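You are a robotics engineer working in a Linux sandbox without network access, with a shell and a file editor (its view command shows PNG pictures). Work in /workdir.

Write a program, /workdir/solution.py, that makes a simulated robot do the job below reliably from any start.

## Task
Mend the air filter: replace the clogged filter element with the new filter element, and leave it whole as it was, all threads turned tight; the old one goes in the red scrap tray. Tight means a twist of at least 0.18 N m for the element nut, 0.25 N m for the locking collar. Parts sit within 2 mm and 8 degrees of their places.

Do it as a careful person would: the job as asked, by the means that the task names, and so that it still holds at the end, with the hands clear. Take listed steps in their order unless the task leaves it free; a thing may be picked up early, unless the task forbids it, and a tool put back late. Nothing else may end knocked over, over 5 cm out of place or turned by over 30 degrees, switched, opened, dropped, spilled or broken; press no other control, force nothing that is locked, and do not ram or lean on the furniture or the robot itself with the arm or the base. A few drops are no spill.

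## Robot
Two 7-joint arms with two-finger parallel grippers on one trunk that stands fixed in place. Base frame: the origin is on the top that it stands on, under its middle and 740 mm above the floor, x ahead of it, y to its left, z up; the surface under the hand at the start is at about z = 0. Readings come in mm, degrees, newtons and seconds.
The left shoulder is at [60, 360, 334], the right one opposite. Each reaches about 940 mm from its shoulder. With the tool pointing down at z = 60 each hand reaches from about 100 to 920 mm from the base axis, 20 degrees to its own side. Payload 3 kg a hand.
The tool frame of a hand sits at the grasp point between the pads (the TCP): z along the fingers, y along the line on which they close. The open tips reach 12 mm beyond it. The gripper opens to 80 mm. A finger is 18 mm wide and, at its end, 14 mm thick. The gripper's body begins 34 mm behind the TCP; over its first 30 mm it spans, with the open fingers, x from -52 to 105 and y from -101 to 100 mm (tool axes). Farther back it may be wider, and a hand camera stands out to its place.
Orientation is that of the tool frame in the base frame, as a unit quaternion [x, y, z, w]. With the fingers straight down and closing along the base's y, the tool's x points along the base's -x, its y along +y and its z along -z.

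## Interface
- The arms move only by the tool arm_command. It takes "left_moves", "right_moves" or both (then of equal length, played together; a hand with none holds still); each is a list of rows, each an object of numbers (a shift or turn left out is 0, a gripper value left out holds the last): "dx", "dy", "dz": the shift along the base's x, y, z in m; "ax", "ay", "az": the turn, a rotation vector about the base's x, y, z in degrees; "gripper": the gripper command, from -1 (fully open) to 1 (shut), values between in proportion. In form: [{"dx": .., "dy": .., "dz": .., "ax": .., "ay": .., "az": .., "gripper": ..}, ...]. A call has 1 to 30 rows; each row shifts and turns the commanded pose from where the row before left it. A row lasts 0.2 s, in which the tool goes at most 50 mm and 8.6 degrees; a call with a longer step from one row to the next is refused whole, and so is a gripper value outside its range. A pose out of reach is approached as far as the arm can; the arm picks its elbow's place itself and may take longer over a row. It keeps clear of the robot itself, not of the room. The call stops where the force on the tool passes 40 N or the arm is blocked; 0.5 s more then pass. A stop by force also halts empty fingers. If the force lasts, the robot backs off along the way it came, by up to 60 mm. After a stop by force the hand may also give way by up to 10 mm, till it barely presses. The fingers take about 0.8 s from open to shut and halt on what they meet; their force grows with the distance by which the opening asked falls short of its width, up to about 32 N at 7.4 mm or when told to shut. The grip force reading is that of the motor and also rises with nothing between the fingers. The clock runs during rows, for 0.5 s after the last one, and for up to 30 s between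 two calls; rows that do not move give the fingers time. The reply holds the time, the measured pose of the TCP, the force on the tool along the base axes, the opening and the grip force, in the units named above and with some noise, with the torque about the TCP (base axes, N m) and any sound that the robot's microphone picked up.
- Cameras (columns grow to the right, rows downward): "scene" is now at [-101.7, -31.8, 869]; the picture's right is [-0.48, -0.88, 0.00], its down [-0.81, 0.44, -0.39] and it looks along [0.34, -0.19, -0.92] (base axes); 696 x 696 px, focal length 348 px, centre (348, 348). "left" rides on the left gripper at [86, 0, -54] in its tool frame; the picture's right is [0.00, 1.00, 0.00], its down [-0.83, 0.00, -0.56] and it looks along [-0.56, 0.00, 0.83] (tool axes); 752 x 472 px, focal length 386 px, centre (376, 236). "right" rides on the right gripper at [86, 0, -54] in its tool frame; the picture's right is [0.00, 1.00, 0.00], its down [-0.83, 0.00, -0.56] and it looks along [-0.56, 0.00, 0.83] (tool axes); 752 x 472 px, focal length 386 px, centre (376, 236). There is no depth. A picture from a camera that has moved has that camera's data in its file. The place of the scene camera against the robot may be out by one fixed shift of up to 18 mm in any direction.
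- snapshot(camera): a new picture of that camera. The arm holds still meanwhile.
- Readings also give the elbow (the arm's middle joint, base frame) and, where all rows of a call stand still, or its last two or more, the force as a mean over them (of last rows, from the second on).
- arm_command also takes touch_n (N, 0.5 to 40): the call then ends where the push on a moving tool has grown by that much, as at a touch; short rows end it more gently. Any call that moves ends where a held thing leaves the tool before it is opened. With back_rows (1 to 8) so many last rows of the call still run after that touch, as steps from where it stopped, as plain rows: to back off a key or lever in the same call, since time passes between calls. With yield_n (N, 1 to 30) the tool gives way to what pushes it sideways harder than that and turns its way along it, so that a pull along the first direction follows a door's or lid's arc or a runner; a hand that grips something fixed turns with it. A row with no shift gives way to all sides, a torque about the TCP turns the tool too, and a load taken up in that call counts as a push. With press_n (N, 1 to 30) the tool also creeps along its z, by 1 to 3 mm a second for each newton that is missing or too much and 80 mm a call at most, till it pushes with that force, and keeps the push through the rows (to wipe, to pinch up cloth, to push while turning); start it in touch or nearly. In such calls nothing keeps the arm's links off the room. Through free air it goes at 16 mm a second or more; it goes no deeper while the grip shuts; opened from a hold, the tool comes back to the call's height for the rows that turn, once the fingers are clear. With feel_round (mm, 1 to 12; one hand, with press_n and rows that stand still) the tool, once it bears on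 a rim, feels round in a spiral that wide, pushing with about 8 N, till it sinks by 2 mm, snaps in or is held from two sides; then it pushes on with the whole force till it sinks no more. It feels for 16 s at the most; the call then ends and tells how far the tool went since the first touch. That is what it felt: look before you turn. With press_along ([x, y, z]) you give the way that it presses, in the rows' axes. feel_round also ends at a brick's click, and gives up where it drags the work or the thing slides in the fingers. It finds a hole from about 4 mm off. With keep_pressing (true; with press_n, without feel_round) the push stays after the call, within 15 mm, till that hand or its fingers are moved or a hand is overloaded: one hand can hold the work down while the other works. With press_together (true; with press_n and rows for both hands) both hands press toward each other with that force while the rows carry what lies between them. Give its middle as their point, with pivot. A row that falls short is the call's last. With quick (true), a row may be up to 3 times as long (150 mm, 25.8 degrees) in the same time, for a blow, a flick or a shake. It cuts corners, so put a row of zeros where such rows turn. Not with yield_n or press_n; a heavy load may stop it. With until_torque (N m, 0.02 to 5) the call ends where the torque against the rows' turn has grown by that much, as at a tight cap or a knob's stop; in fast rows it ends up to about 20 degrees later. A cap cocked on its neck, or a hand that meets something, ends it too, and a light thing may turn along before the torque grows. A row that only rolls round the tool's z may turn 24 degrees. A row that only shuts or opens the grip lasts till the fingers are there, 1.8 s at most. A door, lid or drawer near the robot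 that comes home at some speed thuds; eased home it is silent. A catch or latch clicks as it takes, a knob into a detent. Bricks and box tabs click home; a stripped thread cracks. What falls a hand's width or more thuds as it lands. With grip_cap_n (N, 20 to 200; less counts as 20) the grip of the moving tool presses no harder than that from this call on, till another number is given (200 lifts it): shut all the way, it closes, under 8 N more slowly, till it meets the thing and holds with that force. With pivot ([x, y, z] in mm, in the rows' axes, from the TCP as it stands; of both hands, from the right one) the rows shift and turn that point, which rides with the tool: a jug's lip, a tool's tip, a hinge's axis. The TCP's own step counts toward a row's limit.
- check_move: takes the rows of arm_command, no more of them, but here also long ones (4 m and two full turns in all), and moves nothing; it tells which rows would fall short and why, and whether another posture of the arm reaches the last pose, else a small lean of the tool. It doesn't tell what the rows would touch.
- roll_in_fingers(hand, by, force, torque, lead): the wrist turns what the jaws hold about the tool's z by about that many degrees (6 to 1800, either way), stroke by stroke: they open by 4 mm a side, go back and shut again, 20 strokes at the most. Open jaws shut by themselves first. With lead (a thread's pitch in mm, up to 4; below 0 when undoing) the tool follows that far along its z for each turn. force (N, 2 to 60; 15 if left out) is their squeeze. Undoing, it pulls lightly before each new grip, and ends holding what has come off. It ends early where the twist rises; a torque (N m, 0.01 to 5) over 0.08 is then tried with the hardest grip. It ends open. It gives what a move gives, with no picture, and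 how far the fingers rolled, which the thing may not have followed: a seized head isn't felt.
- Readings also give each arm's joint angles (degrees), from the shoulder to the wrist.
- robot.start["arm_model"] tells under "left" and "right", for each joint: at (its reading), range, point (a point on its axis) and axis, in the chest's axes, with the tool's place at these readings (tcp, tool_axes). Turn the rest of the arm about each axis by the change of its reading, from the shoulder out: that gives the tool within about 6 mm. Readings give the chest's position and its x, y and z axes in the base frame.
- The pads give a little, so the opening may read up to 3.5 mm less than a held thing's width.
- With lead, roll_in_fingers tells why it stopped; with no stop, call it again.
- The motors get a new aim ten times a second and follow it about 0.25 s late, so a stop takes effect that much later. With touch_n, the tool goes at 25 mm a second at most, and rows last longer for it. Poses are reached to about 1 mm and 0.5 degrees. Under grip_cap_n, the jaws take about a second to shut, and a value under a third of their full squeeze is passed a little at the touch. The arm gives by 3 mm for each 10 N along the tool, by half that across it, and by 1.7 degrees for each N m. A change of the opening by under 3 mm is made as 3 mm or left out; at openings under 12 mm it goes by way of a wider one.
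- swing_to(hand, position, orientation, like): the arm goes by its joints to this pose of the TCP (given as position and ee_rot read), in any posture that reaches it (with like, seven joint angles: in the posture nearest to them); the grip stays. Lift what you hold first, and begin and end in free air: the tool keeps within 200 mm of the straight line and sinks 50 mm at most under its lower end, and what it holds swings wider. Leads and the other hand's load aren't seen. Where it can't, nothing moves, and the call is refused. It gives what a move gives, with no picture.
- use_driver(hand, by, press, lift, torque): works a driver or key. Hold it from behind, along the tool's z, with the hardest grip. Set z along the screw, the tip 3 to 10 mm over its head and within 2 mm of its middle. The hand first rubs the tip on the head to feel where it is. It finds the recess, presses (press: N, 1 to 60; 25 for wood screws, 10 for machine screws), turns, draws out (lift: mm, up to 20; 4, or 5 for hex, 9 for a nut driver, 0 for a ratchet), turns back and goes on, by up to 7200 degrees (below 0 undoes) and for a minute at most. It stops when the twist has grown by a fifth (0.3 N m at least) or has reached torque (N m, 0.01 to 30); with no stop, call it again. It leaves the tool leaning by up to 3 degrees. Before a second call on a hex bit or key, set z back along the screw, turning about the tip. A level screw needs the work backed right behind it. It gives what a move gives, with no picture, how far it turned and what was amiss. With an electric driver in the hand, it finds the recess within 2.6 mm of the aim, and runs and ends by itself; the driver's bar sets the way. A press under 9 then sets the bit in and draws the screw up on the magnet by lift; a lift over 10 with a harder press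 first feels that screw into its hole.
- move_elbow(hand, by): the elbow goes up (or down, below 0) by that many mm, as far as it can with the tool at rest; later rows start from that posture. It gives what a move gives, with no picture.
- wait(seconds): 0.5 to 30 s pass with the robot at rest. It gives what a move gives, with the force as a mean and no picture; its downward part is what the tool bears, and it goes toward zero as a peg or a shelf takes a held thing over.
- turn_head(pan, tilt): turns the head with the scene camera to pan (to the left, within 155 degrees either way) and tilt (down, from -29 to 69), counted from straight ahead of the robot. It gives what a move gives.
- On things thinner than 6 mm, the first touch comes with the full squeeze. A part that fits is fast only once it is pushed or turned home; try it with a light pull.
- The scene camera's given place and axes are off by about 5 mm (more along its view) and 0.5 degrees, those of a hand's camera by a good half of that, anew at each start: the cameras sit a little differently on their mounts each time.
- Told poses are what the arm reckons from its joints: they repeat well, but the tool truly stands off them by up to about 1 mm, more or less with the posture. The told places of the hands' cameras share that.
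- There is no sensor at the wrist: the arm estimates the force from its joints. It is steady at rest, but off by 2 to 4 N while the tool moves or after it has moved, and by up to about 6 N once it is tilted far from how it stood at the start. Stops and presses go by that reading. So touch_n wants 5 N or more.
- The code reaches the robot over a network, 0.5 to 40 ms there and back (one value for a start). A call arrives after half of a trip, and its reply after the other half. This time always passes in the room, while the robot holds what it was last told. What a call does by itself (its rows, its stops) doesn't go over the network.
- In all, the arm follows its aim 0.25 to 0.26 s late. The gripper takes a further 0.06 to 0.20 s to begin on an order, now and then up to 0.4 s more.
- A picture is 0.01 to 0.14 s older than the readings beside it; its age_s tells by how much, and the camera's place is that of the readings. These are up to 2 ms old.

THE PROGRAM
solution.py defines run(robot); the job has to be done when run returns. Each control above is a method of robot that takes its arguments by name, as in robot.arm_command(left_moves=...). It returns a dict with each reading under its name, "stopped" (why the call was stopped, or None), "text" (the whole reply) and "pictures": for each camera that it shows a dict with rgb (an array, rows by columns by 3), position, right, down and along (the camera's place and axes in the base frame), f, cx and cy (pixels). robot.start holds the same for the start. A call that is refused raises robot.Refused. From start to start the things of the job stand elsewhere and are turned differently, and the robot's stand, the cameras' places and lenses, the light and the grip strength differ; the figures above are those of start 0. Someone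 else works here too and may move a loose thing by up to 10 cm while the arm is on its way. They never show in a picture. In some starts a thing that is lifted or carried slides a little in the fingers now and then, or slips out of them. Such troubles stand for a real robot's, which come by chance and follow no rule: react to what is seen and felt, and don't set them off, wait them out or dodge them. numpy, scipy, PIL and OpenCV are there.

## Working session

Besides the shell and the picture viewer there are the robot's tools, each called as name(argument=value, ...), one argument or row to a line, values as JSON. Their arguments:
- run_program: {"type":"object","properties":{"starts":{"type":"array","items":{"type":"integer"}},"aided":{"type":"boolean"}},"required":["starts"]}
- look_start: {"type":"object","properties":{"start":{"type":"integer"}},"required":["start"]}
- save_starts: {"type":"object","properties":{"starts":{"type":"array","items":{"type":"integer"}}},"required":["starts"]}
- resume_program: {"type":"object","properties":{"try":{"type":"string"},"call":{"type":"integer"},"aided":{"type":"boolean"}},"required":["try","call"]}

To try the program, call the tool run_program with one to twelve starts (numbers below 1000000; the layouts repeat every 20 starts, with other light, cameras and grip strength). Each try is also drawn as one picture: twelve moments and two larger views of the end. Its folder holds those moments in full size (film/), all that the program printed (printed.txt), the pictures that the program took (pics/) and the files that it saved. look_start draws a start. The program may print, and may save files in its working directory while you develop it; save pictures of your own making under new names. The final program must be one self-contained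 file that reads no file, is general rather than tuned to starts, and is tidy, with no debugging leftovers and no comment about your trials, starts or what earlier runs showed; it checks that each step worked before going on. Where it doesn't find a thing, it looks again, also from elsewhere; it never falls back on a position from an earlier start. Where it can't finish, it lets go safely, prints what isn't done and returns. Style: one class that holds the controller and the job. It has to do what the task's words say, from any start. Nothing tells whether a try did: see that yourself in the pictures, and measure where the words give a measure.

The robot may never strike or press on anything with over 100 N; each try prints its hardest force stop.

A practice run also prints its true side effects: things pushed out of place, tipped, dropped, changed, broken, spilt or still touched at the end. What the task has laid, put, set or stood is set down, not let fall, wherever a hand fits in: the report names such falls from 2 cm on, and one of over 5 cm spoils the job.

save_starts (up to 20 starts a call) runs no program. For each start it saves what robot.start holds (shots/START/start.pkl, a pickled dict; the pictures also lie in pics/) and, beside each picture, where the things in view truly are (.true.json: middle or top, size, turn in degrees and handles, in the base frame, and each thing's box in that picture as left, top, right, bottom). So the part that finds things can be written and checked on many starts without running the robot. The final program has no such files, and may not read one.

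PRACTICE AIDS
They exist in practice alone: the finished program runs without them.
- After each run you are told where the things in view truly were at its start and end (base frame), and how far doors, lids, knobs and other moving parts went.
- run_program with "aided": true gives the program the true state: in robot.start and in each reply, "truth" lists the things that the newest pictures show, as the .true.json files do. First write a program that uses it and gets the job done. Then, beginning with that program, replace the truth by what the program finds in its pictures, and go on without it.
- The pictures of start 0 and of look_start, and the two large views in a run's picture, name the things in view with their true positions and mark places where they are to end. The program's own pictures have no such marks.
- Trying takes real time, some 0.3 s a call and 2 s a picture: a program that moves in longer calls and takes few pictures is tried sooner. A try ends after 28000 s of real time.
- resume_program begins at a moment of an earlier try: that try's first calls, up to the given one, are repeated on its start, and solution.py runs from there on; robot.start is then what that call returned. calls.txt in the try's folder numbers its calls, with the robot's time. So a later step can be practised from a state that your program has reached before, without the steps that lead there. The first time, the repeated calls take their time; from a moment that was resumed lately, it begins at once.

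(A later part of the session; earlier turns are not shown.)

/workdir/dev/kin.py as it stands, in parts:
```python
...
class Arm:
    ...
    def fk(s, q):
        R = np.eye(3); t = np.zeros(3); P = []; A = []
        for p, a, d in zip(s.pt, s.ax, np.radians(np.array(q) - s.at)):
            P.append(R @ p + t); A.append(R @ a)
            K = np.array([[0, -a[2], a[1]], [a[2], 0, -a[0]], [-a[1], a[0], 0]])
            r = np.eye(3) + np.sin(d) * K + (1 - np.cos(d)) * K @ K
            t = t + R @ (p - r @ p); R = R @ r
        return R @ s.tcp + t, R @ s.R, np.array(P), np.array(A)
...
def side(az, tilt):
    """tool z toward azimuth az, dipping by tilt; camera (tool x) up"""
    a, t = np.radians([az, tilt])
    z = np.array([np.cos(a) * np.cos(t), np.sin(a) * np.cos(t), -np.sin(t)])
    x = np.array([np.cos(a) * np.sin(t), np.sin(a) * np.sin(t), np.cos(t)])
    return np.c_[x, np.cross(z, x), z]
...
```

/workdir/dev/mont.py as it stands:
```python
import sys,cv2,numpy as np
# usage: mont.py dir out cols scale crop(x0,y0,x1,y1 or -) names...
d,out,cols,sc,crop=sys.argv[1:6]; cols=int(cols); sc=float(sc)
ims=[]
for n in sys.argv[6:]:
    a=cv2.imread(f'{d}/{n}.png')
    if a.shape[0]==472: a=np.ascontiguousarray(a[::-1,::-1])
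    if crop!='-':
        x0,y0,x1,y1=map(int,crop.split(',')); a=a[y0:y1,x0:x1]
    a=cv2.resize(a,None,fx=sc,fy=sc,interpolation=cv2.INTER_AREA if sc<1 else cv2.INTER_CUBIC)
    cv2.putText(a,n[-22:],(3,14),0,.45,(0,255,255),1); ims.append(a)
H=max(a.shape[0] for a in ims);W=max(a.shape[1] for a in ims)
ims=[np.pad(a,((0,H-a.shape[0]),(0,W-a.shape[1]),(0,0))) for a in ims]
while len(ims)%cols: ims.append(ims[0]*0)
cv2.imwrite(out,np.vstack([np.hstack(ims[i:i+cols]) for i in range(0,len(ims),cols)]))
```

run_program(
  starts=[0,1,2,3,6,7,8,10,12,15,17,19],
  aided=true,
)

```text
start 0: the program ran to its end; ended at 28 s after 133 calls; force stops 0; side effects: none; picture: runs/019_start0/film.png
truly, at the start (base frame, mm): new filter element middle [292.0, -195.0, 18.0], turned 57.0 degrees; clear filter bowl middle [280.0, -40.0, 111.0], turned -90.0 degrees; slotted guard middle [280.0, -40.0, 100.0], turned -90.0 degrees; element nut middle [280.0, -40.0, 129.0], turned -90.0 degrees; locking collar middle [280.0, -40.0, 58.0], turned -90.0 degrees; scrap top [184.0, -244.0, 4.0], turned -109.0 degrees; filter leaflet middle [618.0, -143.0, 133.0], turned -92.0 degrees
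truly, at the end (base frame, mm): swirl ring middle [280.0, -40.0, 65.0], turned -90.0 degrees; new filter element middle [292.0, -195.0, 18.0], turned 57.0 degrees; baffle disc middle [280.0, -40.0, 118.0], turned -90.0 degrees; clear filter bowl middle [280.0, -40.0, 111.0], turned -90.0 degrees; slotted guard middle [280.0, -40.0, 100.0], turned -90.0 degrees; element nut middle [280.0, -40.0, 129.0], turned -90.0 degrees; locking collar middle [280.0, -40.0, 58.0], turned -90.0 degrees; scrap top [184.0, -244.0, 4.0], turned -109.0 degrees; red scrap tray middle [184.0, -244.0, 11.0], turned -109.0 degrees; filter leaflet middle [618.0, -143.0, 133.0], turned -92.0 degrees
left side -160..-30 ##########jjjj 2.6 s
   tray [184.0, -244.0] ooooooo ooooooo ooo###b
   new [292.0, -195.0] ####### ####### o######
right side -160..-30 ##########bbbb 2.5 s
   tray [184.0, -244.0] jjjjjjj jjbjjjj jjjjjjb
   new [292.0, -195.0] #####jj #####jj #jjj###

start 1: the program ran to its end; ended at 27 s after 133 calls; force stops 0; side effects: none; picture: runs/019_start1/film.png
truly, at the start (base frame, mm): new filter element middle [331.0, -35.0, 18.0], turned -83.0 degrees; clear filter bowl middle [230.0, 10.0, 111.0], turned -90.0 degrees; slotted guard middle [230.0, 10.0, 100.0], turned -90.0 degrees; element nut middle [230.0, 10.0, 129.0], turned -90.0 degrees; locking collar middle [230.0, 10.0, 58.0], turned -90.0 degrees; scrap top [225.0, -220.0, 4.0], turned -90.0 degrees; filter leaflet middle [492.0, -107.0, 133.0], turned -89.0 degrees
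truly, at the end (base frame, mm): swirl ring middle [230.0, 10.0, 65.0], turned -90.0 degrees; new filter element middle [331.0, -35.0, 18.0], turned -83.0 degrees; baffle disc middle [230.0, 10.0, 118.0], turned -90.0 degrees; clear filter bowl middle [230.0, 10.0, 111.0], turned -90.0 degrees; slotted guard middle [230.0, 10.0, 100.0], turned -90.0 degrees; element nut middle [230.0, 10.0, 129.0], turned -90.0 degrees; locking collar middle [230.0, 10.0, 58.0], turned -90.0 degrees; scrap top [225.0, -220.0, 4.0], turned -90.0 degrees; filter leaflet middle [492.0, -107.0, 133.0], turned -89.0 degrees; red scrap tray middle [225.0, -220.0, 11.0], turned -90.0 degrees
left side -160..-30 #########bbjbb 2.5 s
   tray [225.0, -220.0] ####### ####oo# oo#####
   new [331.0, -35.0] ####### ####### #######
right side -160..-30 ##########jjjj 2.2 s
   tray [225.0, -220.0] jjjjjjj b###jjj jjjjb##
   new [331.0, -35.0] ####### ####### #######

start 2: the program ran to its end; ended at 28 s after 133 calls; force stops 0; side effects: none; picture: runs/019_start2/film.png
truly, at the start (base frame, mm): new filter element middle [9.0, -104.0, 18.0], turned 151.0 degrees; clear filter bowl middle [180.0, 60.0, 111.0], turned -90.0 degrees; slotted guard middle [180.0, 60.0, 100.0], turned -90.0 degrees; element nut middle [180.0, 60.0, 129.0], turned -90.0 degrees; locking collar middle [180.0, 60.0, 58.0], turned -90.0 degrees; scrap top [167.0, -113.0, 4.0], turned 69.0 degrees; filter leaflet middle [391.0, 114.0, 133.0], turned -85.0 degrees
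truly, at the end (base frame, mm): swirl ring middle [180.0, 60.0, 65.0], turned -90.0 degrees; new filter element middle [9.0, -104.0, 18.0], turned 151.0 degrees; baffle disc middle [180.0, 60.0, 118.0], turned -90.0 degrees; clear filter bowl middle [180.0, 60.0, 111.0], turned -90.0 degrees; slotted guard middle [180.0, 60.0, 100.0], turned -90.0 degrees; element nut middle [180.0, 60.0, 129.0], turned -90.0 degrees; locking collar middle [180.0, 60.0, 58.0], turned -90.0 degrees; scrap top [167.0, -113.0, 4.0], turned 69.0 degrees; filter leaflet middle [391.0, 114.0, 133.0], turned -85.0 degrees; red scrap tray middle [167.0, -113.0, 11.0], turned 69.0 degrees
left side -160..-30 #####jjjjjjjjj 2.8 s
   tray [167.0, -113.0] ####### ####o## b######
   new [9.0, -104.0] bbbbbbb bb#bbbb bbbbbb#
right side -160..-30 #########jjjjj 2.2 s
   tray [167.0, -113.0] ######j j####bj #jjjj##
   new [9.0, -104.0] bbbb#bb jbbbbbb bbbjjbb

start 3: the program ran to its end; ended at 31 s after 133 calls; force stops 0; side effects: none; picture: runs/019_start3/film.png
truly, at the start (base frame, mm): new filter element middle [316.0, -78.0, 18.0], turned 120.0 degrees; clear filter bowl middle [280.0, 10.0, 111.0], turned -90.0 degrees; slotted guard middle [280.0, 10.0, 100.0], turned -90.0 degrees; element nut middle [280.0, 10.0, 129.0], turned -90.0 degrees; locking collar middle [280.0, 10.0, 58.0], turned -90.0 degrees; scrap top [173.0, -102.0, 4.0], turned -83.0 degrees; filter leaflet middle [478.0, 30.0, 133.0], turned -91.0 degrees; ribbed grip middle [398.0, 395.0, 54.0], turned -90.0 degrees
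truly, at the end (base frame, mm): swirl ring middle [280.0, 10.0, 65.0], turned -90.0 degrees; new filter element middle [316.0, -78.0, 18.0], turned 120.0 degrees; baffle disc middle [280.0, 10.0, 118.0], turned -90.0 degrees; clear filter bowl middle [280.0, 10.0, 111.0], turned -90.0 degrees; slotted guard middle [280.0, 10.0, 100.0], turned -90.0 degrees; element nut middle [280.0, 10.0, 129.0], turned -90.0 degrees; locking collar middle [280.0, 10.0, 58.0], turned -90.0 degrees; scrap top [173.0, -102.0, 4.0], turned -83.0 degrees; filter leaflet middle [478.0, 30.0, 133.0], turned -91.0 degrees; red scrap tray middle [173.0, -102.0, 11.0], turned -83.0 degrees
left side -160..-30 ##########jjjj 2.4 s
   tray [173.0, -102.0] ####### ####### b######
   new [316.0, -78.0] ####### ####### #######
right side -160..-30 ##########jjjj 2.4 s
   tray [173.0, -102.0] #####jj ######j ##jj###
   new [316.0, -78.0] ####### ####### #######

start 6: the program ran to its end; ended at 30 s after 133 calls; force stops 0; side effects: none; picture: runs/019_start6/film.png
truly, at the start (base frame, mm): new filter element middle [279.0, -126.0, 18.0], turned -151.0 degrees; clear filter bowl middle [230.0, 10.0, 111.0], turned -90.0 degrees; slotted guard middle [230.0, 10.0, 100.0], turned -90.0 degrees; element nut middle [230.0, 10.0, 129.0], turned -90.0 degrees; locking collar middle [230.0, 10.0, 58.0], turned -90.0 degrees; scrap top [132.0, -18.0, 4.0], turned -175.0 degrees; filter leaflet middle [533.0, 13.0, 133.0], turned -82.0 degrees; ribbed grip middle [348.0, 395.0, 54.0], turned -90.0 degrees
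truly, at the end (base frame, mm): swirl ring middle [230.0, 10.0, 65.0], turned -90.0 degrees; new filter element middle [279.0, -126.0, 18.0], turned -151.0 degrees; baffle disc middle [230.0, 10.0, 118.0], turned -90.0 degrees; clear filter bowl middle [230.0, 10.0, 111.0], turned -90.0 degrees; slotted guard middle [230.0, 10.0, 100.0], turned -90.0 degrees; element nut middle [230.0, 10.0, 129.0], turned -90.0 degrees; locking collar middle [230.0, 10.0, 58.0], turned -90.0 degrees; scrap top [132.0, -18.0, 4.0], turned -175.0 degrees; red scrap tray middle [132.0, -18.0, 11.0], turned -175.0 degrees; filter leaflet middle [533.0, 13.0, 133.0], turned -82.0 degrees
left side -160..-30 #########bbbbb 2.7 s
   tray [132.0, -18.0] b##b### ####b## bb#b###
   new [279.0, -126.0] ####### ####### #######
right side -160..-30 ##########jjjj 2.5 s
   tray [132.0, -18.0] b##b### ###b### bb#####
   new [279.0, -126.0] ####### ######b ##j####

start 7: the program ran to its end; ended at 30 s after 133 calls; force stops 0; side effects: none; picture: runs/019_start7/film.png
truly, at the start (base frame, mm): new filter element middle [352.0, 51.0, 18.0], turned -12.0 degrees; clear filter bowl middle [280.0, 60.0, 111.0], turned -90.0 degrees; slotted guard middle [280.0, 60.0, 100.0], turned -90.0 degrees; element nut middle [280.0, 60.0, 129.0], turned -90.0 degrees; locking collar middle [280.0, 60.0, 58.0], turned -90.0 degrees; scrap top [169.0, -92.0, 4.0], turned 70.0 degrees; filter leaflet middle [554.0, -50.0, 133.0], turned -91.0 degrees; ribbed grip middle [398.0, 445.0, 54.0], turned -90.0 degrees
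truly, at the end (base frame, mm): swirl ring middle [280.0, 60.0, 65.0], turned -90.0 degrees; new filter element middle [352.0, 51.0, 18.0], turned -12.0 degrees; baffle disc middle [280.0, 60.0, 118.0], turned -90.0 degrees; clear filter bowl middle [280.0, 60.0, 111.0], turned -90.0 degrees; slotted guard middle [280.0, 60.0, 100.0], turned -90.0 degrees; element nut middle [280.0, 60.0, 129.0], turned -90.0 degrees; locking collar middle [280.0, 60.0, 58.0], turned -90.0 degrees; scrap top [169.0, -92.0, 4.0], turned 70.0 degrees; red scrap tray middle [169.0, -92.0, 11.0], turned 70.0 degrees; filter leaflet middle [554.0, -50.0, 133.0], turned -91.0 degrees
left side -160..-30 ##########bbbb 2.5 s
   tray [169.0, -92.0] ####### ####### b######
   new [352.0, 51.0] ####### ####### #######
right side -160..-30 ##########jjjj 2.5 s
   tray [169.0, -92.0] #####jj #####bj ##jj###
   new [352.0, 51.0] ####### ####### #######

start 8: the program ran to its end; ended at 32 s after 133 calls; force stops 0; side effects: none; picture: runs/019_start8/film.png
truly, at the start (base frame, mm): new filter element middle [329.0, -103.0, 18.0], turned -87.0 degrees; clear filter bowl middle [280.0, 60.0, 111.0], turned -90.0 degrees; slotted guard middle [280.0, 60.0, 100.0], turned -90.0 degrees; element nut middle [280.0, 60.0, 129.0], turned -90.0 degrees; locking collar middle [280.0, 60.0, 58.0], turned -90.0 degrees; scrap top [148.0, -83.0, 4.0], turned 74.0 degrees; filter leaflet middle [529.0, 166.0, 133.0], turned -72.0 degrees; ribbed grip middle [398.0, 445.0, 54.0], turned -90.0 degrees
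truly, at the end (base frame, mm): swirl ring middle [280.0, 60.0, 65.0], turned -90.0 degrees; new filter element middle [329.0, -103.0, 18.0], turned -87.0 degrees; baffle disc middle [280.0, 60.0, 118.0], turned -90.0 degrees; clear filter bowl middle [280.0, 60.0, 111.0], turned -90.0 degrees; slotted guard middle [280.0, 60.0, 100.0], turned -90.0 degrees; element nut middle [280.0, 60.0, 129.0], turned -90.0 degrees; locking collar middle [280.0, 60.0, 58.0], turned -90.0 degrees; scrap top [148.0, -83.0, 4.0], turned 74.0 degrees; filter leaflet middle [529.0, 166.0, 133.0], turned -72.0 degrees; red scrap tray middle [148.0, -83.0, 11.0], turned 74.0 degrees
left side -160..-30 #########bbbbb 2.8 s
   tray [148.0, -83.0] ####### ####### bb#####
   new [329.0, -103.0] ####### ####### #######
right side -160..-30 ##########jjjj 2.6 s
   tray [148.0, -83.0] #####jj ######j ##jj###
   new [329.0, -103.0] ####### ####### #######

start 10: the program ran to its end; ended at 29 s after 133 calls; force stops 0; side effects: none; picture: runs/019_start10/film.png
truly, at the start (base frame, mm): new filter element middle [202.0, -73.0, 18.0], turned 86.0 degrees; clear filter bowl middle [280.0, -40.0, 111.0], turned -90.0 degrees; slotted guard middle [280.0, -40.0, 100.0], turned -90.0 degrees; element nut middle [280.0, -40.0, 129.0], turned -90.0 degrees; locking collar middle [280.0, -40.0, 58.0], turned -90.0 degrees; scrap top [275.0, -270.0, 4.0], turned -90.0 degrees; filter leaflet middle [520.0, -23.0, 133.0], turned -86.0 degrees
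truly, at the end (base frame, mm): swirl ring middle [280.0, -40.0, 65.0], turned -90.0 degrees; new filter element middle [202.0, -73.0, 18.0], turned 86.0 degrees; baffle disc middle [280.0, -40.0, 118.0], turned -90.0 degrees; clear filter bowl middle [280.0, -40.0, 111.0], turned -90.0 degrees; slotted guard middle [280.0, -40.0, 100.0], turned -90.0 degrees; element nut middle [280.0, -40.0, 129.0], turned -90.0 degrees; locking collar middle [280.0, -40.0, 58.0], turned -90.0 degrees; scrap top [275.0, -270.0, 4.0], turned -90.0 degrees; filter leaflet middle [520.0, -23.0, 133.0], turned -86.0 degrees; red scrap tray middle [275.0, -270.0, 11.0], turned -90.0 degrees
left side -160..-30 ##########jjjj 2.5 s
   tray [275.0, -270.0] ####### ####oo# oo#####
   new [202.0, -73.0] ####### ####### b######
right side -160..-30 ##########bbbb 2.4 s
   tray [275.0, -270.0] jjjjjjj ####jjj jjjj###
   new [202.0, -73.0] ####### ######j ##jj###

start 12: the program ran to its end; ended at 29 s after 133 calls; force stops 0; side effects: none; picture: runs/019_start12/film.png
truly, at the start (base frame, mm): new filter element middle [362.0, 67.0, 18.0], turned -146.0 degrees; clear filter bowl middle [280.0, 60.0, 111.0], turned -90.0 degrees; slotted guard middle [280.0, 60.0, 100.0], turned -90.0 degrees; element nut middle [280.0, 60.0, 129.0], turned -90.0 degrees; locking collar middle [280.0, 60.0, 58.0], turned -90.0 degrees; scrap top [213.0, -113.0, 4.0], turned -83.0 degrees; filter leaflet middle [542.0, -63.0, 133.0], turned -84.0 degrees
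truly, at the end (base frame, mm): swirl ring middle [280.0, 60.0, 65.0], turned -90.0 degrees; new filter element middle [362.0, 67.0, 18.0], turned -146.0 degrees; baffle disc middle [280.0, 60.0, 118.0], turned -90.0 degrees; clear filter bowl middle [280.0, 60.0, 111.0], turned -90.0 degrees; slotted guard middle [280.0, 60.0, 100.0], turned -90.0 degrees; element nut middle [280.0, 60.0, 129.0], turned -90.0 degrees; locking collar middle [280.0, 60.0, 58.0], turned -90.0 degrees; scrap top [213.0, -113.0, 4.0], turned -83.0 degrees; red scrap tray middle [213.0, -113.0, 11.0], turned -83.0 degrees; filter leaflet middle [542.0, -63.0, 133.0], turned -84.0 degrees
left side -160..-30 ##########bbbb 2.6 s
   tray [213.0, -113.0] ####### ####### #######
   new [362.0, 67.0] ####### ####### #######
right side -160..-30 ##########jjjj 2.3 s
   tray [213.0, -113.0] ####jjj #####jj #jjj###
   new [362.0, 67.0] ####### ####### #######

start 15: the program ran to its end; ended at 32 s after 133 calls; force stops 0; side effects: none; picture: runs/019_start15/film.png
truly, at the start (base frame, mm): new filter element middle [188.0, 105.0, 18.0], turned -176.0 degrees; clear filter bowl middle [280.0, 60.0, 111.0], turned -90.0 degrees; slotted guard middle [280.0, 60.0, 100.0], turned -90.0 degrees; element nut middle [280.0, 60.0, 129.0], turned -90.0 degrees; locking collar middle [280.0, 60.0, 58.0], turned -90.0 degrees; scrap top [330.0, -102.0, 4.0], turned 94.0 degrees; filter leaflet middle [537.0, -75.0, 133.0], turned -96.0 degrees; ribbed grip middle [398.0, 445.0, 54.0], turned -90.0 degrees
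truly, at the end (base frame, mm): swirl ring middle [280.0, 60.0, 65.0], turned -90.0 degrees; new filter element middle [188.0, 105.0, 18.0], turned -176.0 degrees; baffle disc middle [280.0, 60.0, 118.0], turned -90.0 degrees; clear filter bowl middle [280.0, 60.0, 111.0], turned -90.0 degrees; slotted guard middle [280.0, 60.0, 100.0], turned -90.0 degrees; element nut middle [280.0, 60.0, 129.0], turned -90.0 degrees; locking collar middle [280.0, 60.0, 58.0], turned -90.0 degrees; scrap top [330.0, -102.0, 4.0], turned 94.0 degrees; red scrap tray middle [330.0, -102.0, 11.0], turned 94.0 degrees; filter leaflet middle [537.0, -75.0, 133.0], turned -96.0 degrees
left side -160..-30 ##########bbbb 2.8 s
   tray [330.0, -102.0] ####### ####### #######
   new [188.0, 105.0] ######j ######j ##jj###
right side -160..-30 ##########jjjj 2.5 s
   tray [330.0, -102.0] ####### ####### #######
   new [188.0, 105.0] ####### ####### b######

start 17: the program ran to its end; ended at 27 s after 133 calls; force stops 0; side effects: none; picture: runs/019_start17/film.png
truly, at the start (base frame, mm): new filter element middle [358.0, 24.0, 18.0], turned 77.0 degrees; clear filter bowl middle [280.0, 60.0, 111.0], turned -90.0 degrees; slotted guard middle [280.0, 60.0, 100.0], turned -90.0 degrees; element nut middle [280.0, 60.0, 129.0], turned -90.0 degrees; locking collar middle [280.0, 60.0, 58.0], turned -90.0 degrees; scrap top [147.0, -49.0, 4.0], turned -176.0 degrees; filter leaflet middle [542.0, 4.0, 133.0], turned -75.0 degrees; ribbed grip middle [398.0, 445.0, 54.0], turned -90.0 degrees
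truly, at the end (base frame, mm): swirl ring middle [280.0, 60.0, 65.0], turned -90.0 degrees; new filter element middle [358.0, 24.0, 18.0], turned 77.0 degrees; baffle disc middle [280.0, 60.0, 118.0], turned -90.0 degrees; clear filter bowl middle [280.0, 60.0, 111.0], turned -90.0 degrees; slotted guard middle [280.0, 60.0, 100.0], turned -90.0 degrees; element nut middle [280.0, 60.0, 129.0], turned -90.0 degrees; locking collar middle [280.0, 60.0, 58.0], turned -90.0 degrees; scrap top [147.0, -49.0, 4.0], turned -176.0 degrees; red scrap tray middle [147.0, -49.0, 11.0], turned -176.0 degrees; filter leaflet middle [542.0, 4.0, 133.0], turned -75.0 degrees
left side -160..-30 ##########bbbb 2.5 s
   tray [147.0, -49.0] ####### ####### bb#####
   new [358.0, 24.0] ####### ####### #######
right side -160..-30 ##########jjjj 2.4 s
   tray [147.0, -49.0] ####### ######b bbbj###
   new [358.0, 24.0] ####### ####### #######

start 19: the program ran to its end; ended at 30 s after 133 calls; force stops 0; side effects: none; picture: runs/019_start19/film.png
truly, at the start (base frame, mm): new filter element middle [264.0, -88.0, 18.0], turned 148.0 degrees; clear filter bowl middle [230.0, 10.0, 111.0], turned -90.0 degrees; slotted guard middle [230.0, 10.0, 100.0], turned -90.0 degrees; element nut middle [230.0, 10.0, 129.0], turned -90.0 degrees; locking collar middle [230.0, 10.0, 58.0], turned -90.0 degrees; scrap top [114.0, -92.0, 4.0], turned -95.0 degrees; filter leaflet middle [453.0, -1.0, 133.0], turned -102.0 degrees; ribbed grip middle [348.0, 395.0, 54.0], turned -90.0 degrees
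truly, at the end (base frame, mm): swirl ring middle [230.0, 10.0, 65.0], turned -90.0 degrees; new filter element middle [264.0, -88.0, 18.0], turned 148.0 degrees; baffle disc middle [230.0, 10.0, 118.0], turned -90.0 degrees; clear filter bowl middle [230.0, 10.0, 111.0], turned -90.0 degrees; slotted guard middle [230.0, 10.0, 100.0], turned -90.0 degrees; element nut middle [230.0, 10.0, 129.0], turned -90.0 degrees; locking collar middle [230.0, 10.0, 58.0], turned -90.0 degrees; scrap top [114.0, -92.0, 4.0], turned -95.0 degrees; filter leaflet middle [453.0, -1.0, 133.0], turned -102.0 degrees; red scrap tray middle [114.0, -92.0, 11.0], turned -95.0 degrees
left side -160..-30 #########bbbbb 2.6 s
   tray [114.0, -92.0] b###### ###o#b# bbb####
   new [264.0, -88.0] ####### ####### #######
right side -160..-30 ##########jjjj 2.4 s
   tray [114.0, -92.0] bbbbbbb j#####j b#jjj##
   new [264.0, -88.0] ####### ####### #######
```

```bash
cd /workdir; python - <<'EOF'
import cv2,numpy as np
ims=[]
for s in [0,1,2,3,6,7,8,10,12,15,17,19]:
    a=cv2.imread(f'runs/019_start{s}/sv1.png')[::-1,::-1].copy(); a=cv2.resize(a,None,fx=.75,fy=.75,interpolation=cv2.INTER_AREA)
    cv2.putText(a,str(s),(3,14),0,.5,(0,255,255),1); ims.append(a)
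cv2.imwrite('pics/a.png',np.vstack([np.hstack(ims[i:i+3]) for i in range(0,12,3)]))
EOF
python dev/mont.py runs/019_start15 pics/b.png 3 0.75 - sv0 k0 k1 k2 k3 k4
```

```text
(no output)
```

View /workdir/pics/a.png

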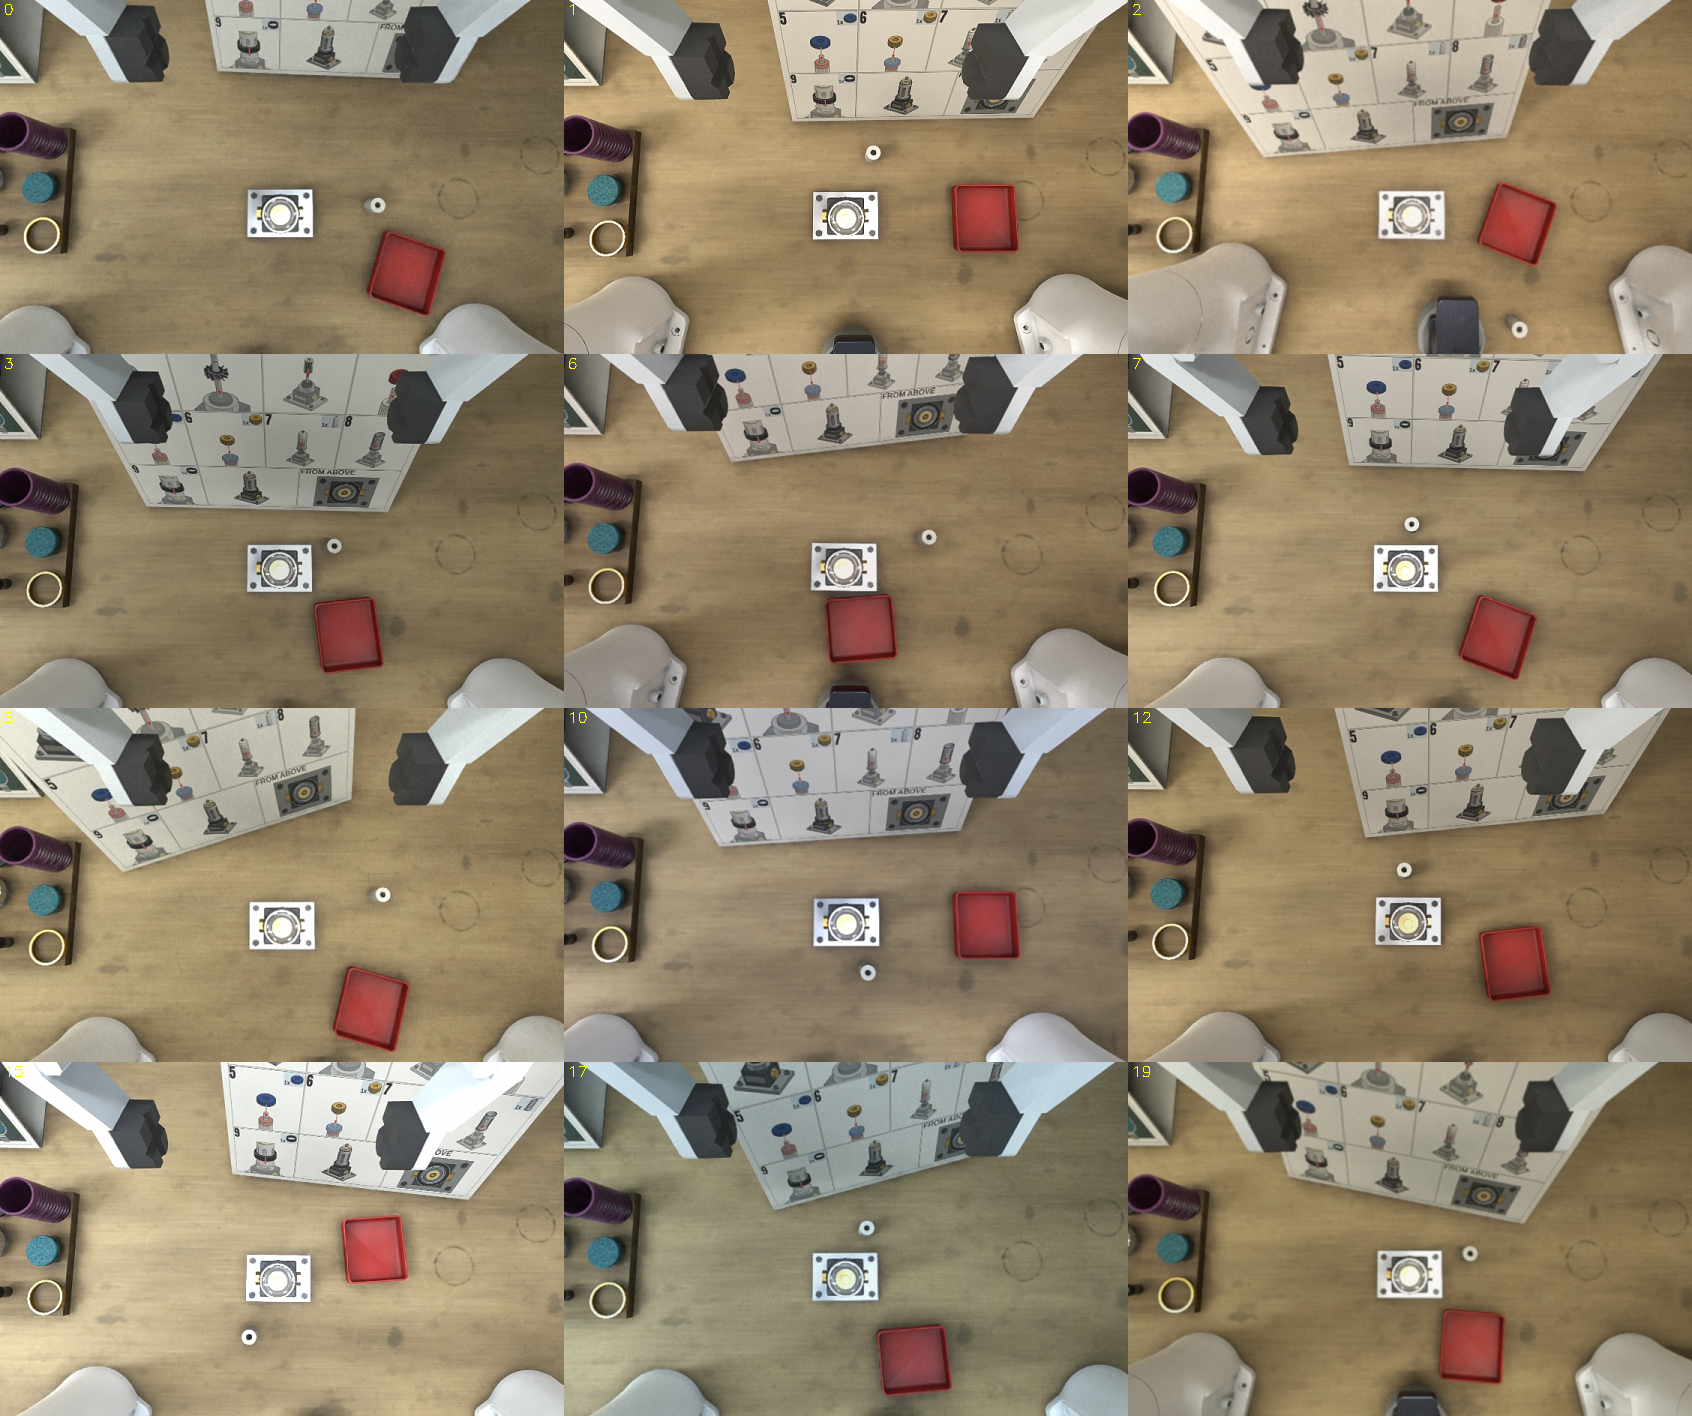

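View /workdir/pics/b.png

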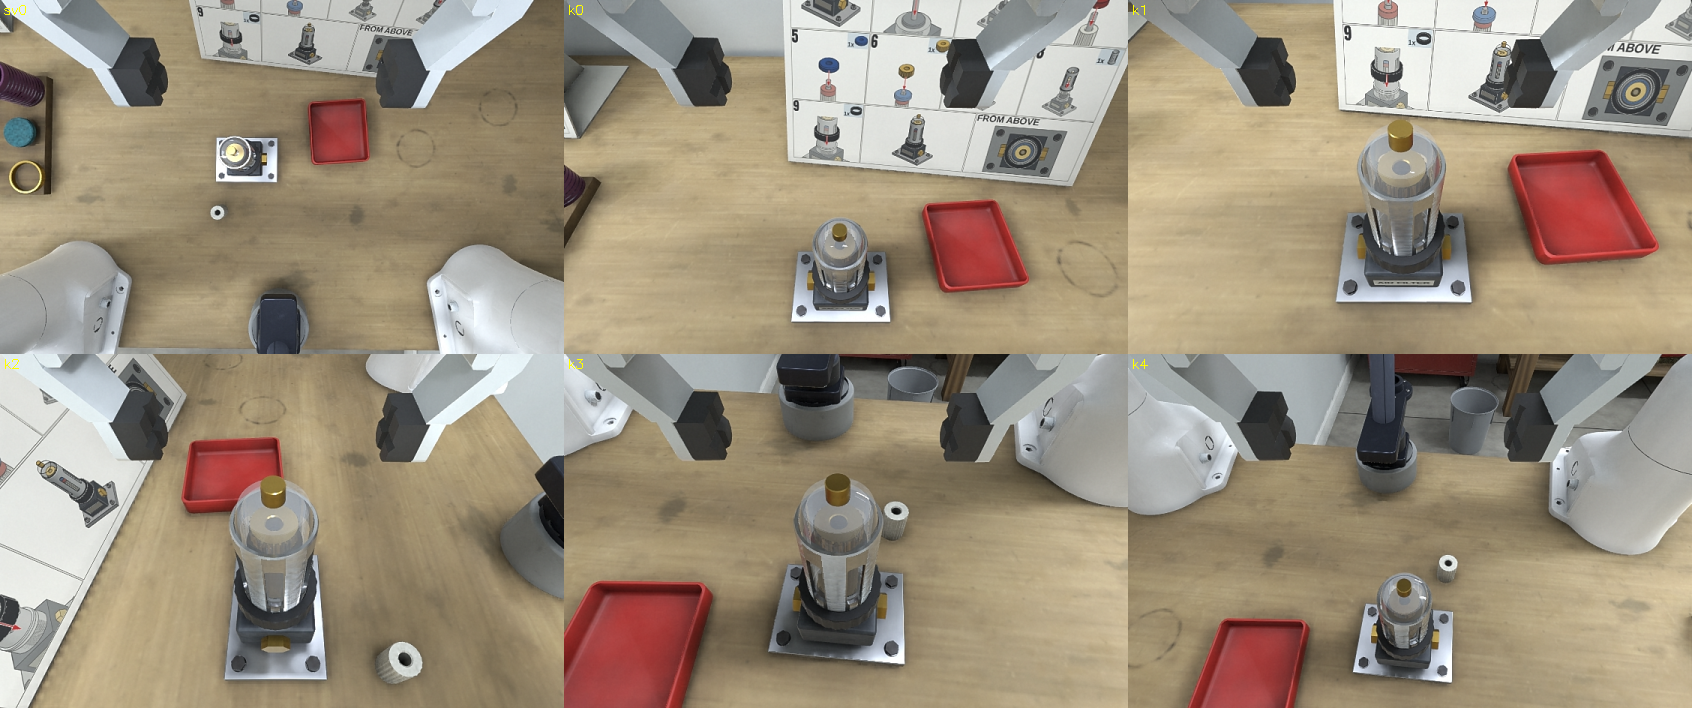

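```bash
cd /workdir; cat > dev/colstat.py <<'EOF'
import pickle,glob,cv2,numpy as np,collections,sys
np.set_printoptions(precision=2,suppress=True,linewidth=200)
def proj(p,X):
    D=np.asarray(X,float)-p['position']; d=D@p['along']
    return np.stack([p['cx']+p['f']*(D@p['right'])/d-.5,p['cy']+p['f']*(D@p['down'])/d-.5],-1)
def sil(p,c,r,z0,z1):
    a=np.linspace(0,2*np.pi,32,endpoint=False)
    X=np.vstack([np.c_[c[0]+r*np.cos(a),c[1]+r*np.sin(a),np.full(32,z)] for z in (z0,z1)])
    if ((X-p['position'])@p['along']).min()<10: return None
    m=np.zeros(p['rgb'].shape[:2],'u1'); cv2.fillConvexPoly(m,cv2.convexHull(proj(p,X).round().astype('i4')),1); return m>0
def feat(rgb):
    L=np.log(cv2.GaussianBlur(rgb.astype('f4'),(0,0),.7)+6)
    return np.dstack([L[...,0]-L[...,1],L[...,1]-L[...,2],L.mean(2)])
if __name__=='__main__':
  S=collections.defaultdict(list)
  for f in sorted(glob.glob(sys.argv[1])):
    o=pickle.load(open(f,'rb'))
    if not isinstance(o,tuple): continue
    p,T=o[:2]
    if p['rgb'].shape[0]!=472: continue
    F=feat(p['rgb'])
    X,Y=np.meshgrid(np.arange(100,400,5),np.arange(-250,250,5)); G=np.c_[X.ravel(),Y.ravel(),0*X.ravel()]
    G=G[(G-p['position'])@p['along']>10]; uv=proj(p,G).round().astype(int); uv=uv[(uv[:,0]>0)&(uv[:,0]<752)&(uv[:,1]>0)&(uv[:,1]<330)]
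    v=F[uv[:,1],uv[:,0]]; w=np.median(v,0); k=np.linalg.norm(v[:,:2]-w[:2],axis=1)<.15; w=np.median(v[k],0)
    S['WOOD abs'].append(np.r_[w,w,w]); S['wood'].append(np.percentile(v[k]-w,[5,50,95],axis=0).ravel())
    for t in T:
        if 'centre' not in t or t['tilt']>5: continue
        n=t['name']; c=t['centre']; z0,z1=t['foot_top_z']
        if n=='clear filter bowl': m=sil(p,c,3,z1-5,z1); n='knob'
        elif n=='red scrap tray': m=sil(p,c,35,4,5)
        elif n in('new filter element','clogged filter element','element seal','baffle disc','element nut'):
            if z0>50 and z0<125 : continue
            m=sil(p,c,t['size'][0]/2-3,z0+2,z1-1)
        else: continue
        if m is None or m.sum()<20: continue
        S[n].append(np.percentile(F[m]-w,[25,50,75],axis=0).ravel())
  for n,v in S.items():
    v=np.array(v); print(n,len(v))
    for j,k in enumerate(('r-g','g-b','lum')): print('    ',k,'lo',np.percentile(v[:,j],[5,50,95]),'mid',np.percentile(v[:,3+j],[5,50,95]),'hi',np.percentile(v[:,6+j],[5,50,95]))
EOF
python dev/colstat.py 'runs/019*/k*.pkl'; echo; python dev/colstat.py 'runs/019*/sv*.pkl' | tail -12;  echo; python dev/colstat.py 'runs/0[01][569]_start0/[nbsc]*.pkl'
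```

```text
WOOD abs 60
     r-g lo [0.04 0.13 0.17] mid [0.04 0.13 0.17] hi [0.04 0.13 0.17]
     g-b lo [0.2  0.28 0.35] mid [0.2  0.28 0.35] hi [0.2  0.28 0.35]
     lum lo [4.67 4.86 4.98] mid [4.67 4.86 4.98] hi [4.67 4.86 4.98]
wood 60
     r-g lo [-0.03 -0.02 -0.01] mid [0. 0. 0.] hi [0.01 0.02 0.02]
     g-b lo [-0.07 -0.03 -0.02] mid [0. 0. 0.] hi [0.02 0.02 0.03]
     lum lo [-0.35 -0.27 -0.19] mid [-0.  0.  0.] hi [0.11 0.17 0.24]
new filter element 53
     r-g lo [-0.14 -0.13 -0.1 ] mid [-0.13 -0.11 -0.07] hi [-0.12 -0.09 -0.04]
     g-b lo [-0.27 -0.23 -0.2 ] mid [-0.24 -0.2  -0.14] hi [-0.22 -0.17 -0.11]
     lum lo [-0.4  -0.11  0.42] mid [-0.17  0.12  0.54] hi [0.05 0.41 0.69]
knob 60
     r-g lo [-0.11  0.05  0.09] mid [0.01 0.06 0.15] hi [0.04 0.07 0.22]
     g-b lo [-0.23  0.4   0.45] mid [0.   0.42 0.57] hi [0.39 0.45 0.64]
     lum lo [-0.84 -0.58 -0.22] mid [-0.79 -0.47 -0.15] hi [-0.63 -0.34  0.15]
red scrap tray 51
     r-g lo [0.34 0.78 0.83] mid [0.54 0.83 0.88] hi [0.62 0.87 0.92]
     g-b lo [-0.25 -0.22 -0.21] mid [-0.24 -0.21 -0.19] hi [-0.23 -0.2  -0.18]
     lum lo [-0.55 -0.43 -0.32] mid [-0.49 -0.39 -0.27] hi [-0.46 -0.36 -0.19]

new filter element 24
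     r-g lo [-0.14 -0.13 -0.12] mid [-0.13 -0.12 -0.08] hi [-0.12 -0.11 -0.05]
     g-b lo [-0.24 -0.23 -0.22] mid [-0.24 -0.22 -0.16] hi [-0.21 -0.19 -0.11]
     lum lo [-0.38 -0.01  0.29] mid [-0.25  0.41  0.58] hi [0.37 0.53 0.63]
knob 24
     r-g lo [-0.16 -0.12 -0.01] mid [-0.16 -0.12 -0.  ] hi [-0.15 -0.11  0.  ]
     g-b lo [-0.32 -0.22  0.27] mid [-0.3  -0.21  0.29] hi [-0.29 -0.16  0.31]
     lum lo [0.47 0.6  0.76] mid [0.5  0.62 0.76] hi [0.51 0.63 0.77]
red scrap tray 9
     r-g lo [0.53 0.59 0.68] mid [0.55 0.63 0.75] hi [0.57 0.7  0.81]
     g-b lo [-0.26 -0.24 -0.23] mid [-0.25 -0.24 -0.22] hi [-0.25 -0.23 -0.21]
     lum lo [-0.42 -0.34 -0.23] mid [-0.37 -0.27 -0.2 ] hi [-0.33 -0.24 -0.19]

WOOD abs 34
     r-g lo [0.11 0.12 0.12] mid [0.11 0.12 0.12] hi [0.11 0.12 0.12]
     g-b lo [0.27 0.27 0.28] mid [0.27 0.27 0.28] hi [0.27 0.27 0.28]
     lum lo [4.44 4.65 4.79] mid [4.44 4.65 4.79] hi [4.44 4.65 4.79]
wood 34
     r-g lo [-0.02 -0.02 -0.02] mid [0. 0. 0.] hi [0.02 0.02 0.03]
     g-b lo [-0.03 -0.03 -0.02] mid [0. 0. 0.] hi [0.02 0.03 0.03]
     lum lo [-0.42 -0.28 -0.18] mid [-0.  0.  0.] hi [0.08 0.26 0.45]
new filter element 26
     r-g lo [-0.13 -0.12 -0.11] mid [-0.12 -0.11 -0.1 ] hi [-0.11 -0.1  -0.09]
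     g-b lo [-0.23 -0.21 -0.2 ] mid [-0.22 -0.2  -0.19] hi [-0.2  -0.19 -0.18]
     lum lo [0.01 0.17 0.24] mid [0.09 0.28 0.4 ] hi [0.17 0.37 0.53]
element nut 25
     r-g lo [0.03 0.04 0.05] mid [0.05 0.06 0.11] hi [0.13 0.15 0.18]
     g-b lo [0.31 0.36 0.39] mid [0.4  0.42 0.48] hi [0.51 0.61 0.64]
     lum lo [-0.76 -0.45 -0.4 ] mid [-0.55 -0.3  -0.11] hi [-0.31  0.01  0.12]
red scrap tray 21
     r-g lo [0.3  0.82 0.87] mid [0.76 0.87 0.91] hi [0.81 0.91 0.95]
     g-b lo [-0.23 -0.22 -0.21] mid [-0.21 -0.2  -0.19] hi [-0.19 -0.19 -0.02]
     lum lo [-1.05 -0.38 -0.31] mid [-0.57 -0.33 -0.26] hi [-0.48 -0.3  -0.22]
baffle disc 19
     r-g lo [-0.61 -0.6  -0.58] mid [-0.59 -0.58 -0.56] hi [-0.54 -0.52 -0.51]
     g-b lo [-0.77 -0.76 -0.75] mid [-0.76 -0.75 -0.74] hi [-0.74 -0.73 -0.71]
     lum lo [-0.48 -0.29 -0.14] mid [-0.37 -0.03  0.13] hi [-0.26  0.01  0.17]
element seal 12
     r-g lo [-0.07  0.76  0.8 ] mid [0.11 0.81 0.84] hi [0.15 0.86 0.88]
     g-b lo [-0.19 -0.14 -0.04] mid [-0.17 -0.11  0.04] hi [-0.12 -0.07  0.07]
     lum lo [-1.02 -0.74 -0.48] mid [-0.68 -0.5  -0.29] hi [-0.55 -0.28 -0.14]
clogged filter element 4
     r-g lo [0.15 0.18 0.24] mid [0.18 0.23 0.29] hi [0.21 0.28 0.35]
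     g-b lo [-0.02  0.    0.04] mid [0.03 0.04 0.1 ] hi [0.08 0.08 0.14]
     lum lo [-1.42 -1.34 -0.84] mid [-1.27 -1.23 -0.72] hi [-1.17 -1.08 -0.62]
knob 5
     r-g lo [-0.09  0.05  0.15] mid [-0.09  0.05  0.16] hi [-0.09  0.06  0.17]
     g-b lo [-0.15  0.36  0.58] mid [-0.15  0.38  0.61] hi [-0.13  0.4   0.64]
     lum lo [-0.6  -0.14  0.67] mid [-0.5  -0.12  0.68] hi [-0.43 -0.1   0.69]
```

```bash
cd /workdir; head -12 runs/014_start2/printed.txt | cut -c1-200; python - <<'EOF'
import sys; sys.path.insert(0,'dev')
from kin import *
np.set_printoptions(precision=0,suppress=True,linewidth=200)
st=pickle.load(open('shots/2/start.pkl','rb'))
A=Arm(st,'left')
for q in ([24.5, 28.0, 8.0, 166.9, 116.8, 82.0, -15.3],[25.8, 27.4, 5.6, 160.6, 98.4, 77.6, -8.5],[24.7, 27.9, 6.5, 157.5, 89.9, 76.2, -5.6]):
    t,R,P,Ax=A.fk(q); print(t,np.degrees(np.arctan2(R[1,2],R[0,2])),'W',P[4],(P[4]-t)@R,'ax6',100*Ax[5]@R,'ax5',100*Ax[4]@R,'E',P[3])
# q3 fixed family
def ik(A,p,R,q0):
    q=np.array(q0,float)
    for _ in range(100):
        t,Rt,P,Ax=A.fk(q); e=np.r_[(p-t)/300,Rot.from_matrix(R@Rt.T).as_rotvec()]
        J=np.vstack([np.cross(Ax,t-P).T/300,Ax.T]); J[:,2]=0
        dq=J.T@np.linalg.solve(J@J.T+1e-4*np.eye(6),e); q+=np.degrees(dq*min(1,.3/np.abs(dq).max()))
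    return q
for C in ((280,-40),(280,60),(230,10)):
  for q3 in (8,30):
    for az in (-160,-130,-100,-70):
        q=ik(A,np.array([*C,61.]),side(az,11),[24.5,28,q3,160,100,80,-10]); t,R,P,Ax=A.fk(q)
        print(C,az,q,'W',(P[4]-t)@R,'ax6',100*Ax[5]@R,'ax5',100*Ax[4]@R)
EOF
grep -h "joint angles\|^\[" runs/00[34]_start0/printed.txt | head
```

```text
0 -140 -105 10 every row is in reach
0 -140 -90 11 left hand would fall short: row 11 (row 11: the arm would meet the robot's body; short by 11.0 mm and 4.0 degrees; no clear posture reaches the last pose from here; it does with the tool
0 -120 -105 10 every row is in reach
0 -120 -90 10 left hand would fall short: row 10 (row 10: the arm would meet the robot's body; short by 17.0 mm and 4.0 degrees; no clear posture reaches the last pose from here; it does with the tool
0 -100 -105 10 left hand would fall short: row 6, 7, 8, 9, 10 (row 6: joint 4 at its end (1 is at the shoulder); short by 13.0 mm and 15.0 degrees; another posture of the arm reaches the last pose)
0 -100 -90 10 left hand would fall short: row 6, 7, 8, 9, 10 (row 6: joint 4 at its end (1 is at the shoulder); short by 13.0 mm and 15.0 degrees; no clear posture reaches the last pose from here; it 
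-45 -140 -105 13 every row is in reach
-45 -140 -90 14 left hand would fall short: row 14 (row 14: the arm would meet the robot's body; short by 11.0 mm and 4.0 degrees; no clear posture reaches the last pose from here; it does with the to
-45 -120 -105 13 every row is in reach
-45 -120 -90 13 left hand would fall short: row 13 (row 13: the arm would meet the robot's body; short by 19.0 mm and 4.0 degrees; no clear posture reaches the last pose from here; it does with the to
-45 -100 -105 14 left hand would fall short: row 10, 11, 12, 13 (row 10: joint 4 at its end (1 is at the shoulder); short by 6.0 mm and 9.0 degrees; another posture of the arm reaches the last pose)
-45 -100 -90 14 left hand would fall short: row 10, 11, 12, 13, 14 (row 10: joint 4 at its end (1 is at the shoulder); short by 6.0 mm and 9.0 degrees; no clear posture reaches the last pose from here
[180.  63.  61.] -97.75471871387883 W [228. 245. 183.] [  85.  -23. -207.] ax6 [26. 96.  0.] ax5 [ 96. -26. -14.] E [256. 258. 575.]
[181.  63.  61.] -114.24456390154728 W [269. 228. 185.] [  87.  -13. -207.] ax6 [15. 99.  0.] ax5 [ 97. -14. -21.] E [253. 258. 577.]
[181.  63.  61.] -121.82984256673404 W [286. 218. 186.] [  88.   -9. -207.] ax6 [ 10. 100.   0.] ax5 [ 97.  -9. -24.] E [256. 259. 575.]
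(280, -40) -160 [ 31.  43.   8. 116.  53.  87.  21.] W [  82.   31. -207.] ax6 [-35.  94.   0.] ax5 [93. 35. -6.]
(280, -40) -130 [ 29.  36.   8. 133.  82.  76.  12.] W [  86.   19. -207.] ax6 [-21.  98.   0.] ax5 [ 95.  21. -25.]
(280, -40) -100 [ 32.  30.   8. 147. 119.  74.   1.] W [  88.    1. -207.] ax6 [ -1. 100.   0.] ax5 [ 96.   1. -27.]
(280, -40) -70 [ 45.  28.   8. 156. 163.  82.  -5.] W [  88.   -7. -207.] ax6 [  9. 100.   0.] ax5 [ 99.  -8. -14.]
(280, -40) -160 [  9.  48.  30. 117.  40.  76.  29.] W [  77.   43. -207.] ax6 [-48.  88.   0.] ax5 [ 85.  47. -24.]
(280, -40) -130 [  6.  40.  30. 134.  73.  63.  15.] W [  85.   22. -207.] ax6 [-25.  97.   0.] ax5 [ 86.  23. -46.]
(280, -40) -100 [  7.  35.  30. 146. 114.  63.  -4.] W [  88.   -7. -207.] ax6 [  8. 100.   0.] ax5 [ 88.  -7. -46.]
(280, -40) -70 [ 15.  34.  30. 155. 156.  76. -17.] W [  84.  -26. -207.] ax6 [29. 96.  0.] ax5 [ 93. -28. -24.]
(280, 60) -160 [ 21.  39.   8. 126.  45.  86.  15.] W [  85.   22. -207.] ax6 [-26.  97.   0.] ax5 [96. 25. -6.]
(280, 60) -130 [ 16.  32.   8. 141.  71.  77.   8.] W [  87.   12. -207.] ax6 [-13.  99.   0.] ax5 [ 97.  13. -23.]
(280, 60) -100 [ 15.  28.   8. 155. 103.  76.  -4.] W [  88.   -6. -207.] ax6 [  7. 100.   0.] ax5 [ 97.  -7. -24.]
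(280, 60) -70 [ 25.  27.   8. 166. 144.  88. -11.] W [  86.  -17. -207.] ax6 [19. 98.  0.] ax5 [ 98. -19.  -4.]
(280, 60) -160 [ -3.  44.  30. 128.  33.  77.  24.] W [  80.   36. -207.] ax6 [-41.  91.   0.] ax5 [ 89.  40. -22.]
(280, 60) -130 [ -8.  37.  30. 143.  62.  65.  12.] W [  86.   19. -207.] ax6 [-21.  98.   0.] ax5 [ 89.  19. -42.]
(280, 60) -100 [-10.  33.  30. 154.  98.  64.  -6.] W [  87.   -9. -207.] ax6 [10. 99.  0.] ax5 [ 89.  -9. -44.]
(280, 60) -70 [ -6.  34.  30. 165. 136.  77. -22.] W [  82.  -33. -207.] ax6 [37. 93.  0.] ax5 [ 90. -36. -23.]
(230, 10) -160 [ 30.  37.   8. 129.  54.  83.  14.] W [  85.   22. -207.] ax6 [-25.  97.   0.] ax5 [ 96.  25. -12.]
(230, 10) -130 [ 27.  31.   8. 144.  82.  75.   5.] W [  88.    8. -207.] ax6 [ -9. 100.   0.] ax5 [ 96.   9. -25.]
(230, 10) -100 [ 29.  28.   8. 157. 118.  78.  -6.] W [  87.   -9. -207.] ax6 [11. 99.  0.] ax5 [ 97. -10. -21.]
(230, 10) -70 [ 46.  27.   8. 167. 164.  91.  -7.] W [  87.  -11. -207.] ax6 [13. 99.  0.] ax5 [ 99. -13.   2.]
(230, 10) -160 [  7.  42.  30. 130.  42.  73.  22.] W [  81.   34. -207.] ax6 [-38.  92.   0.] ax5 [ 88.  36. -30.]
(230, 10) -130 [  3.  36.  30. 145.  75.  63.   8.] W [  87.   12. -207.] ax6 [-13.  99.   0.] ax5 [ 88.  12. -45.]
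(230, 10) -100 [  3.  33.  30. 156. 113.  66. -11.] W [  86.  -17. -207.] ax6 [19. 98.  0.] ax5 [ 90. -17. -40.]
(230, 10) -70 [ 12.  34.  30. 165. 153.  85. -22.] W [  82.  -32. -207.] ax6 [37. 93.  0.] ax5 [ 93. -37. -10.]
left_joint angles: [40.7, -8.1, -12.7, 171.6, 114.9, 73.1, 14.1]
right_joint angles: [-20.9, -26.0, -0.1, 140.7, 0.0, 65.3, -20.8]
left_joint angles: [39.7, 30.3, -0.1, 143.3, 107.5, 74.1, 6.5]
right_joint angles: [-20.8, -26.0, -0.1, 140.6, 0.0, 65.4, -20.8]
```

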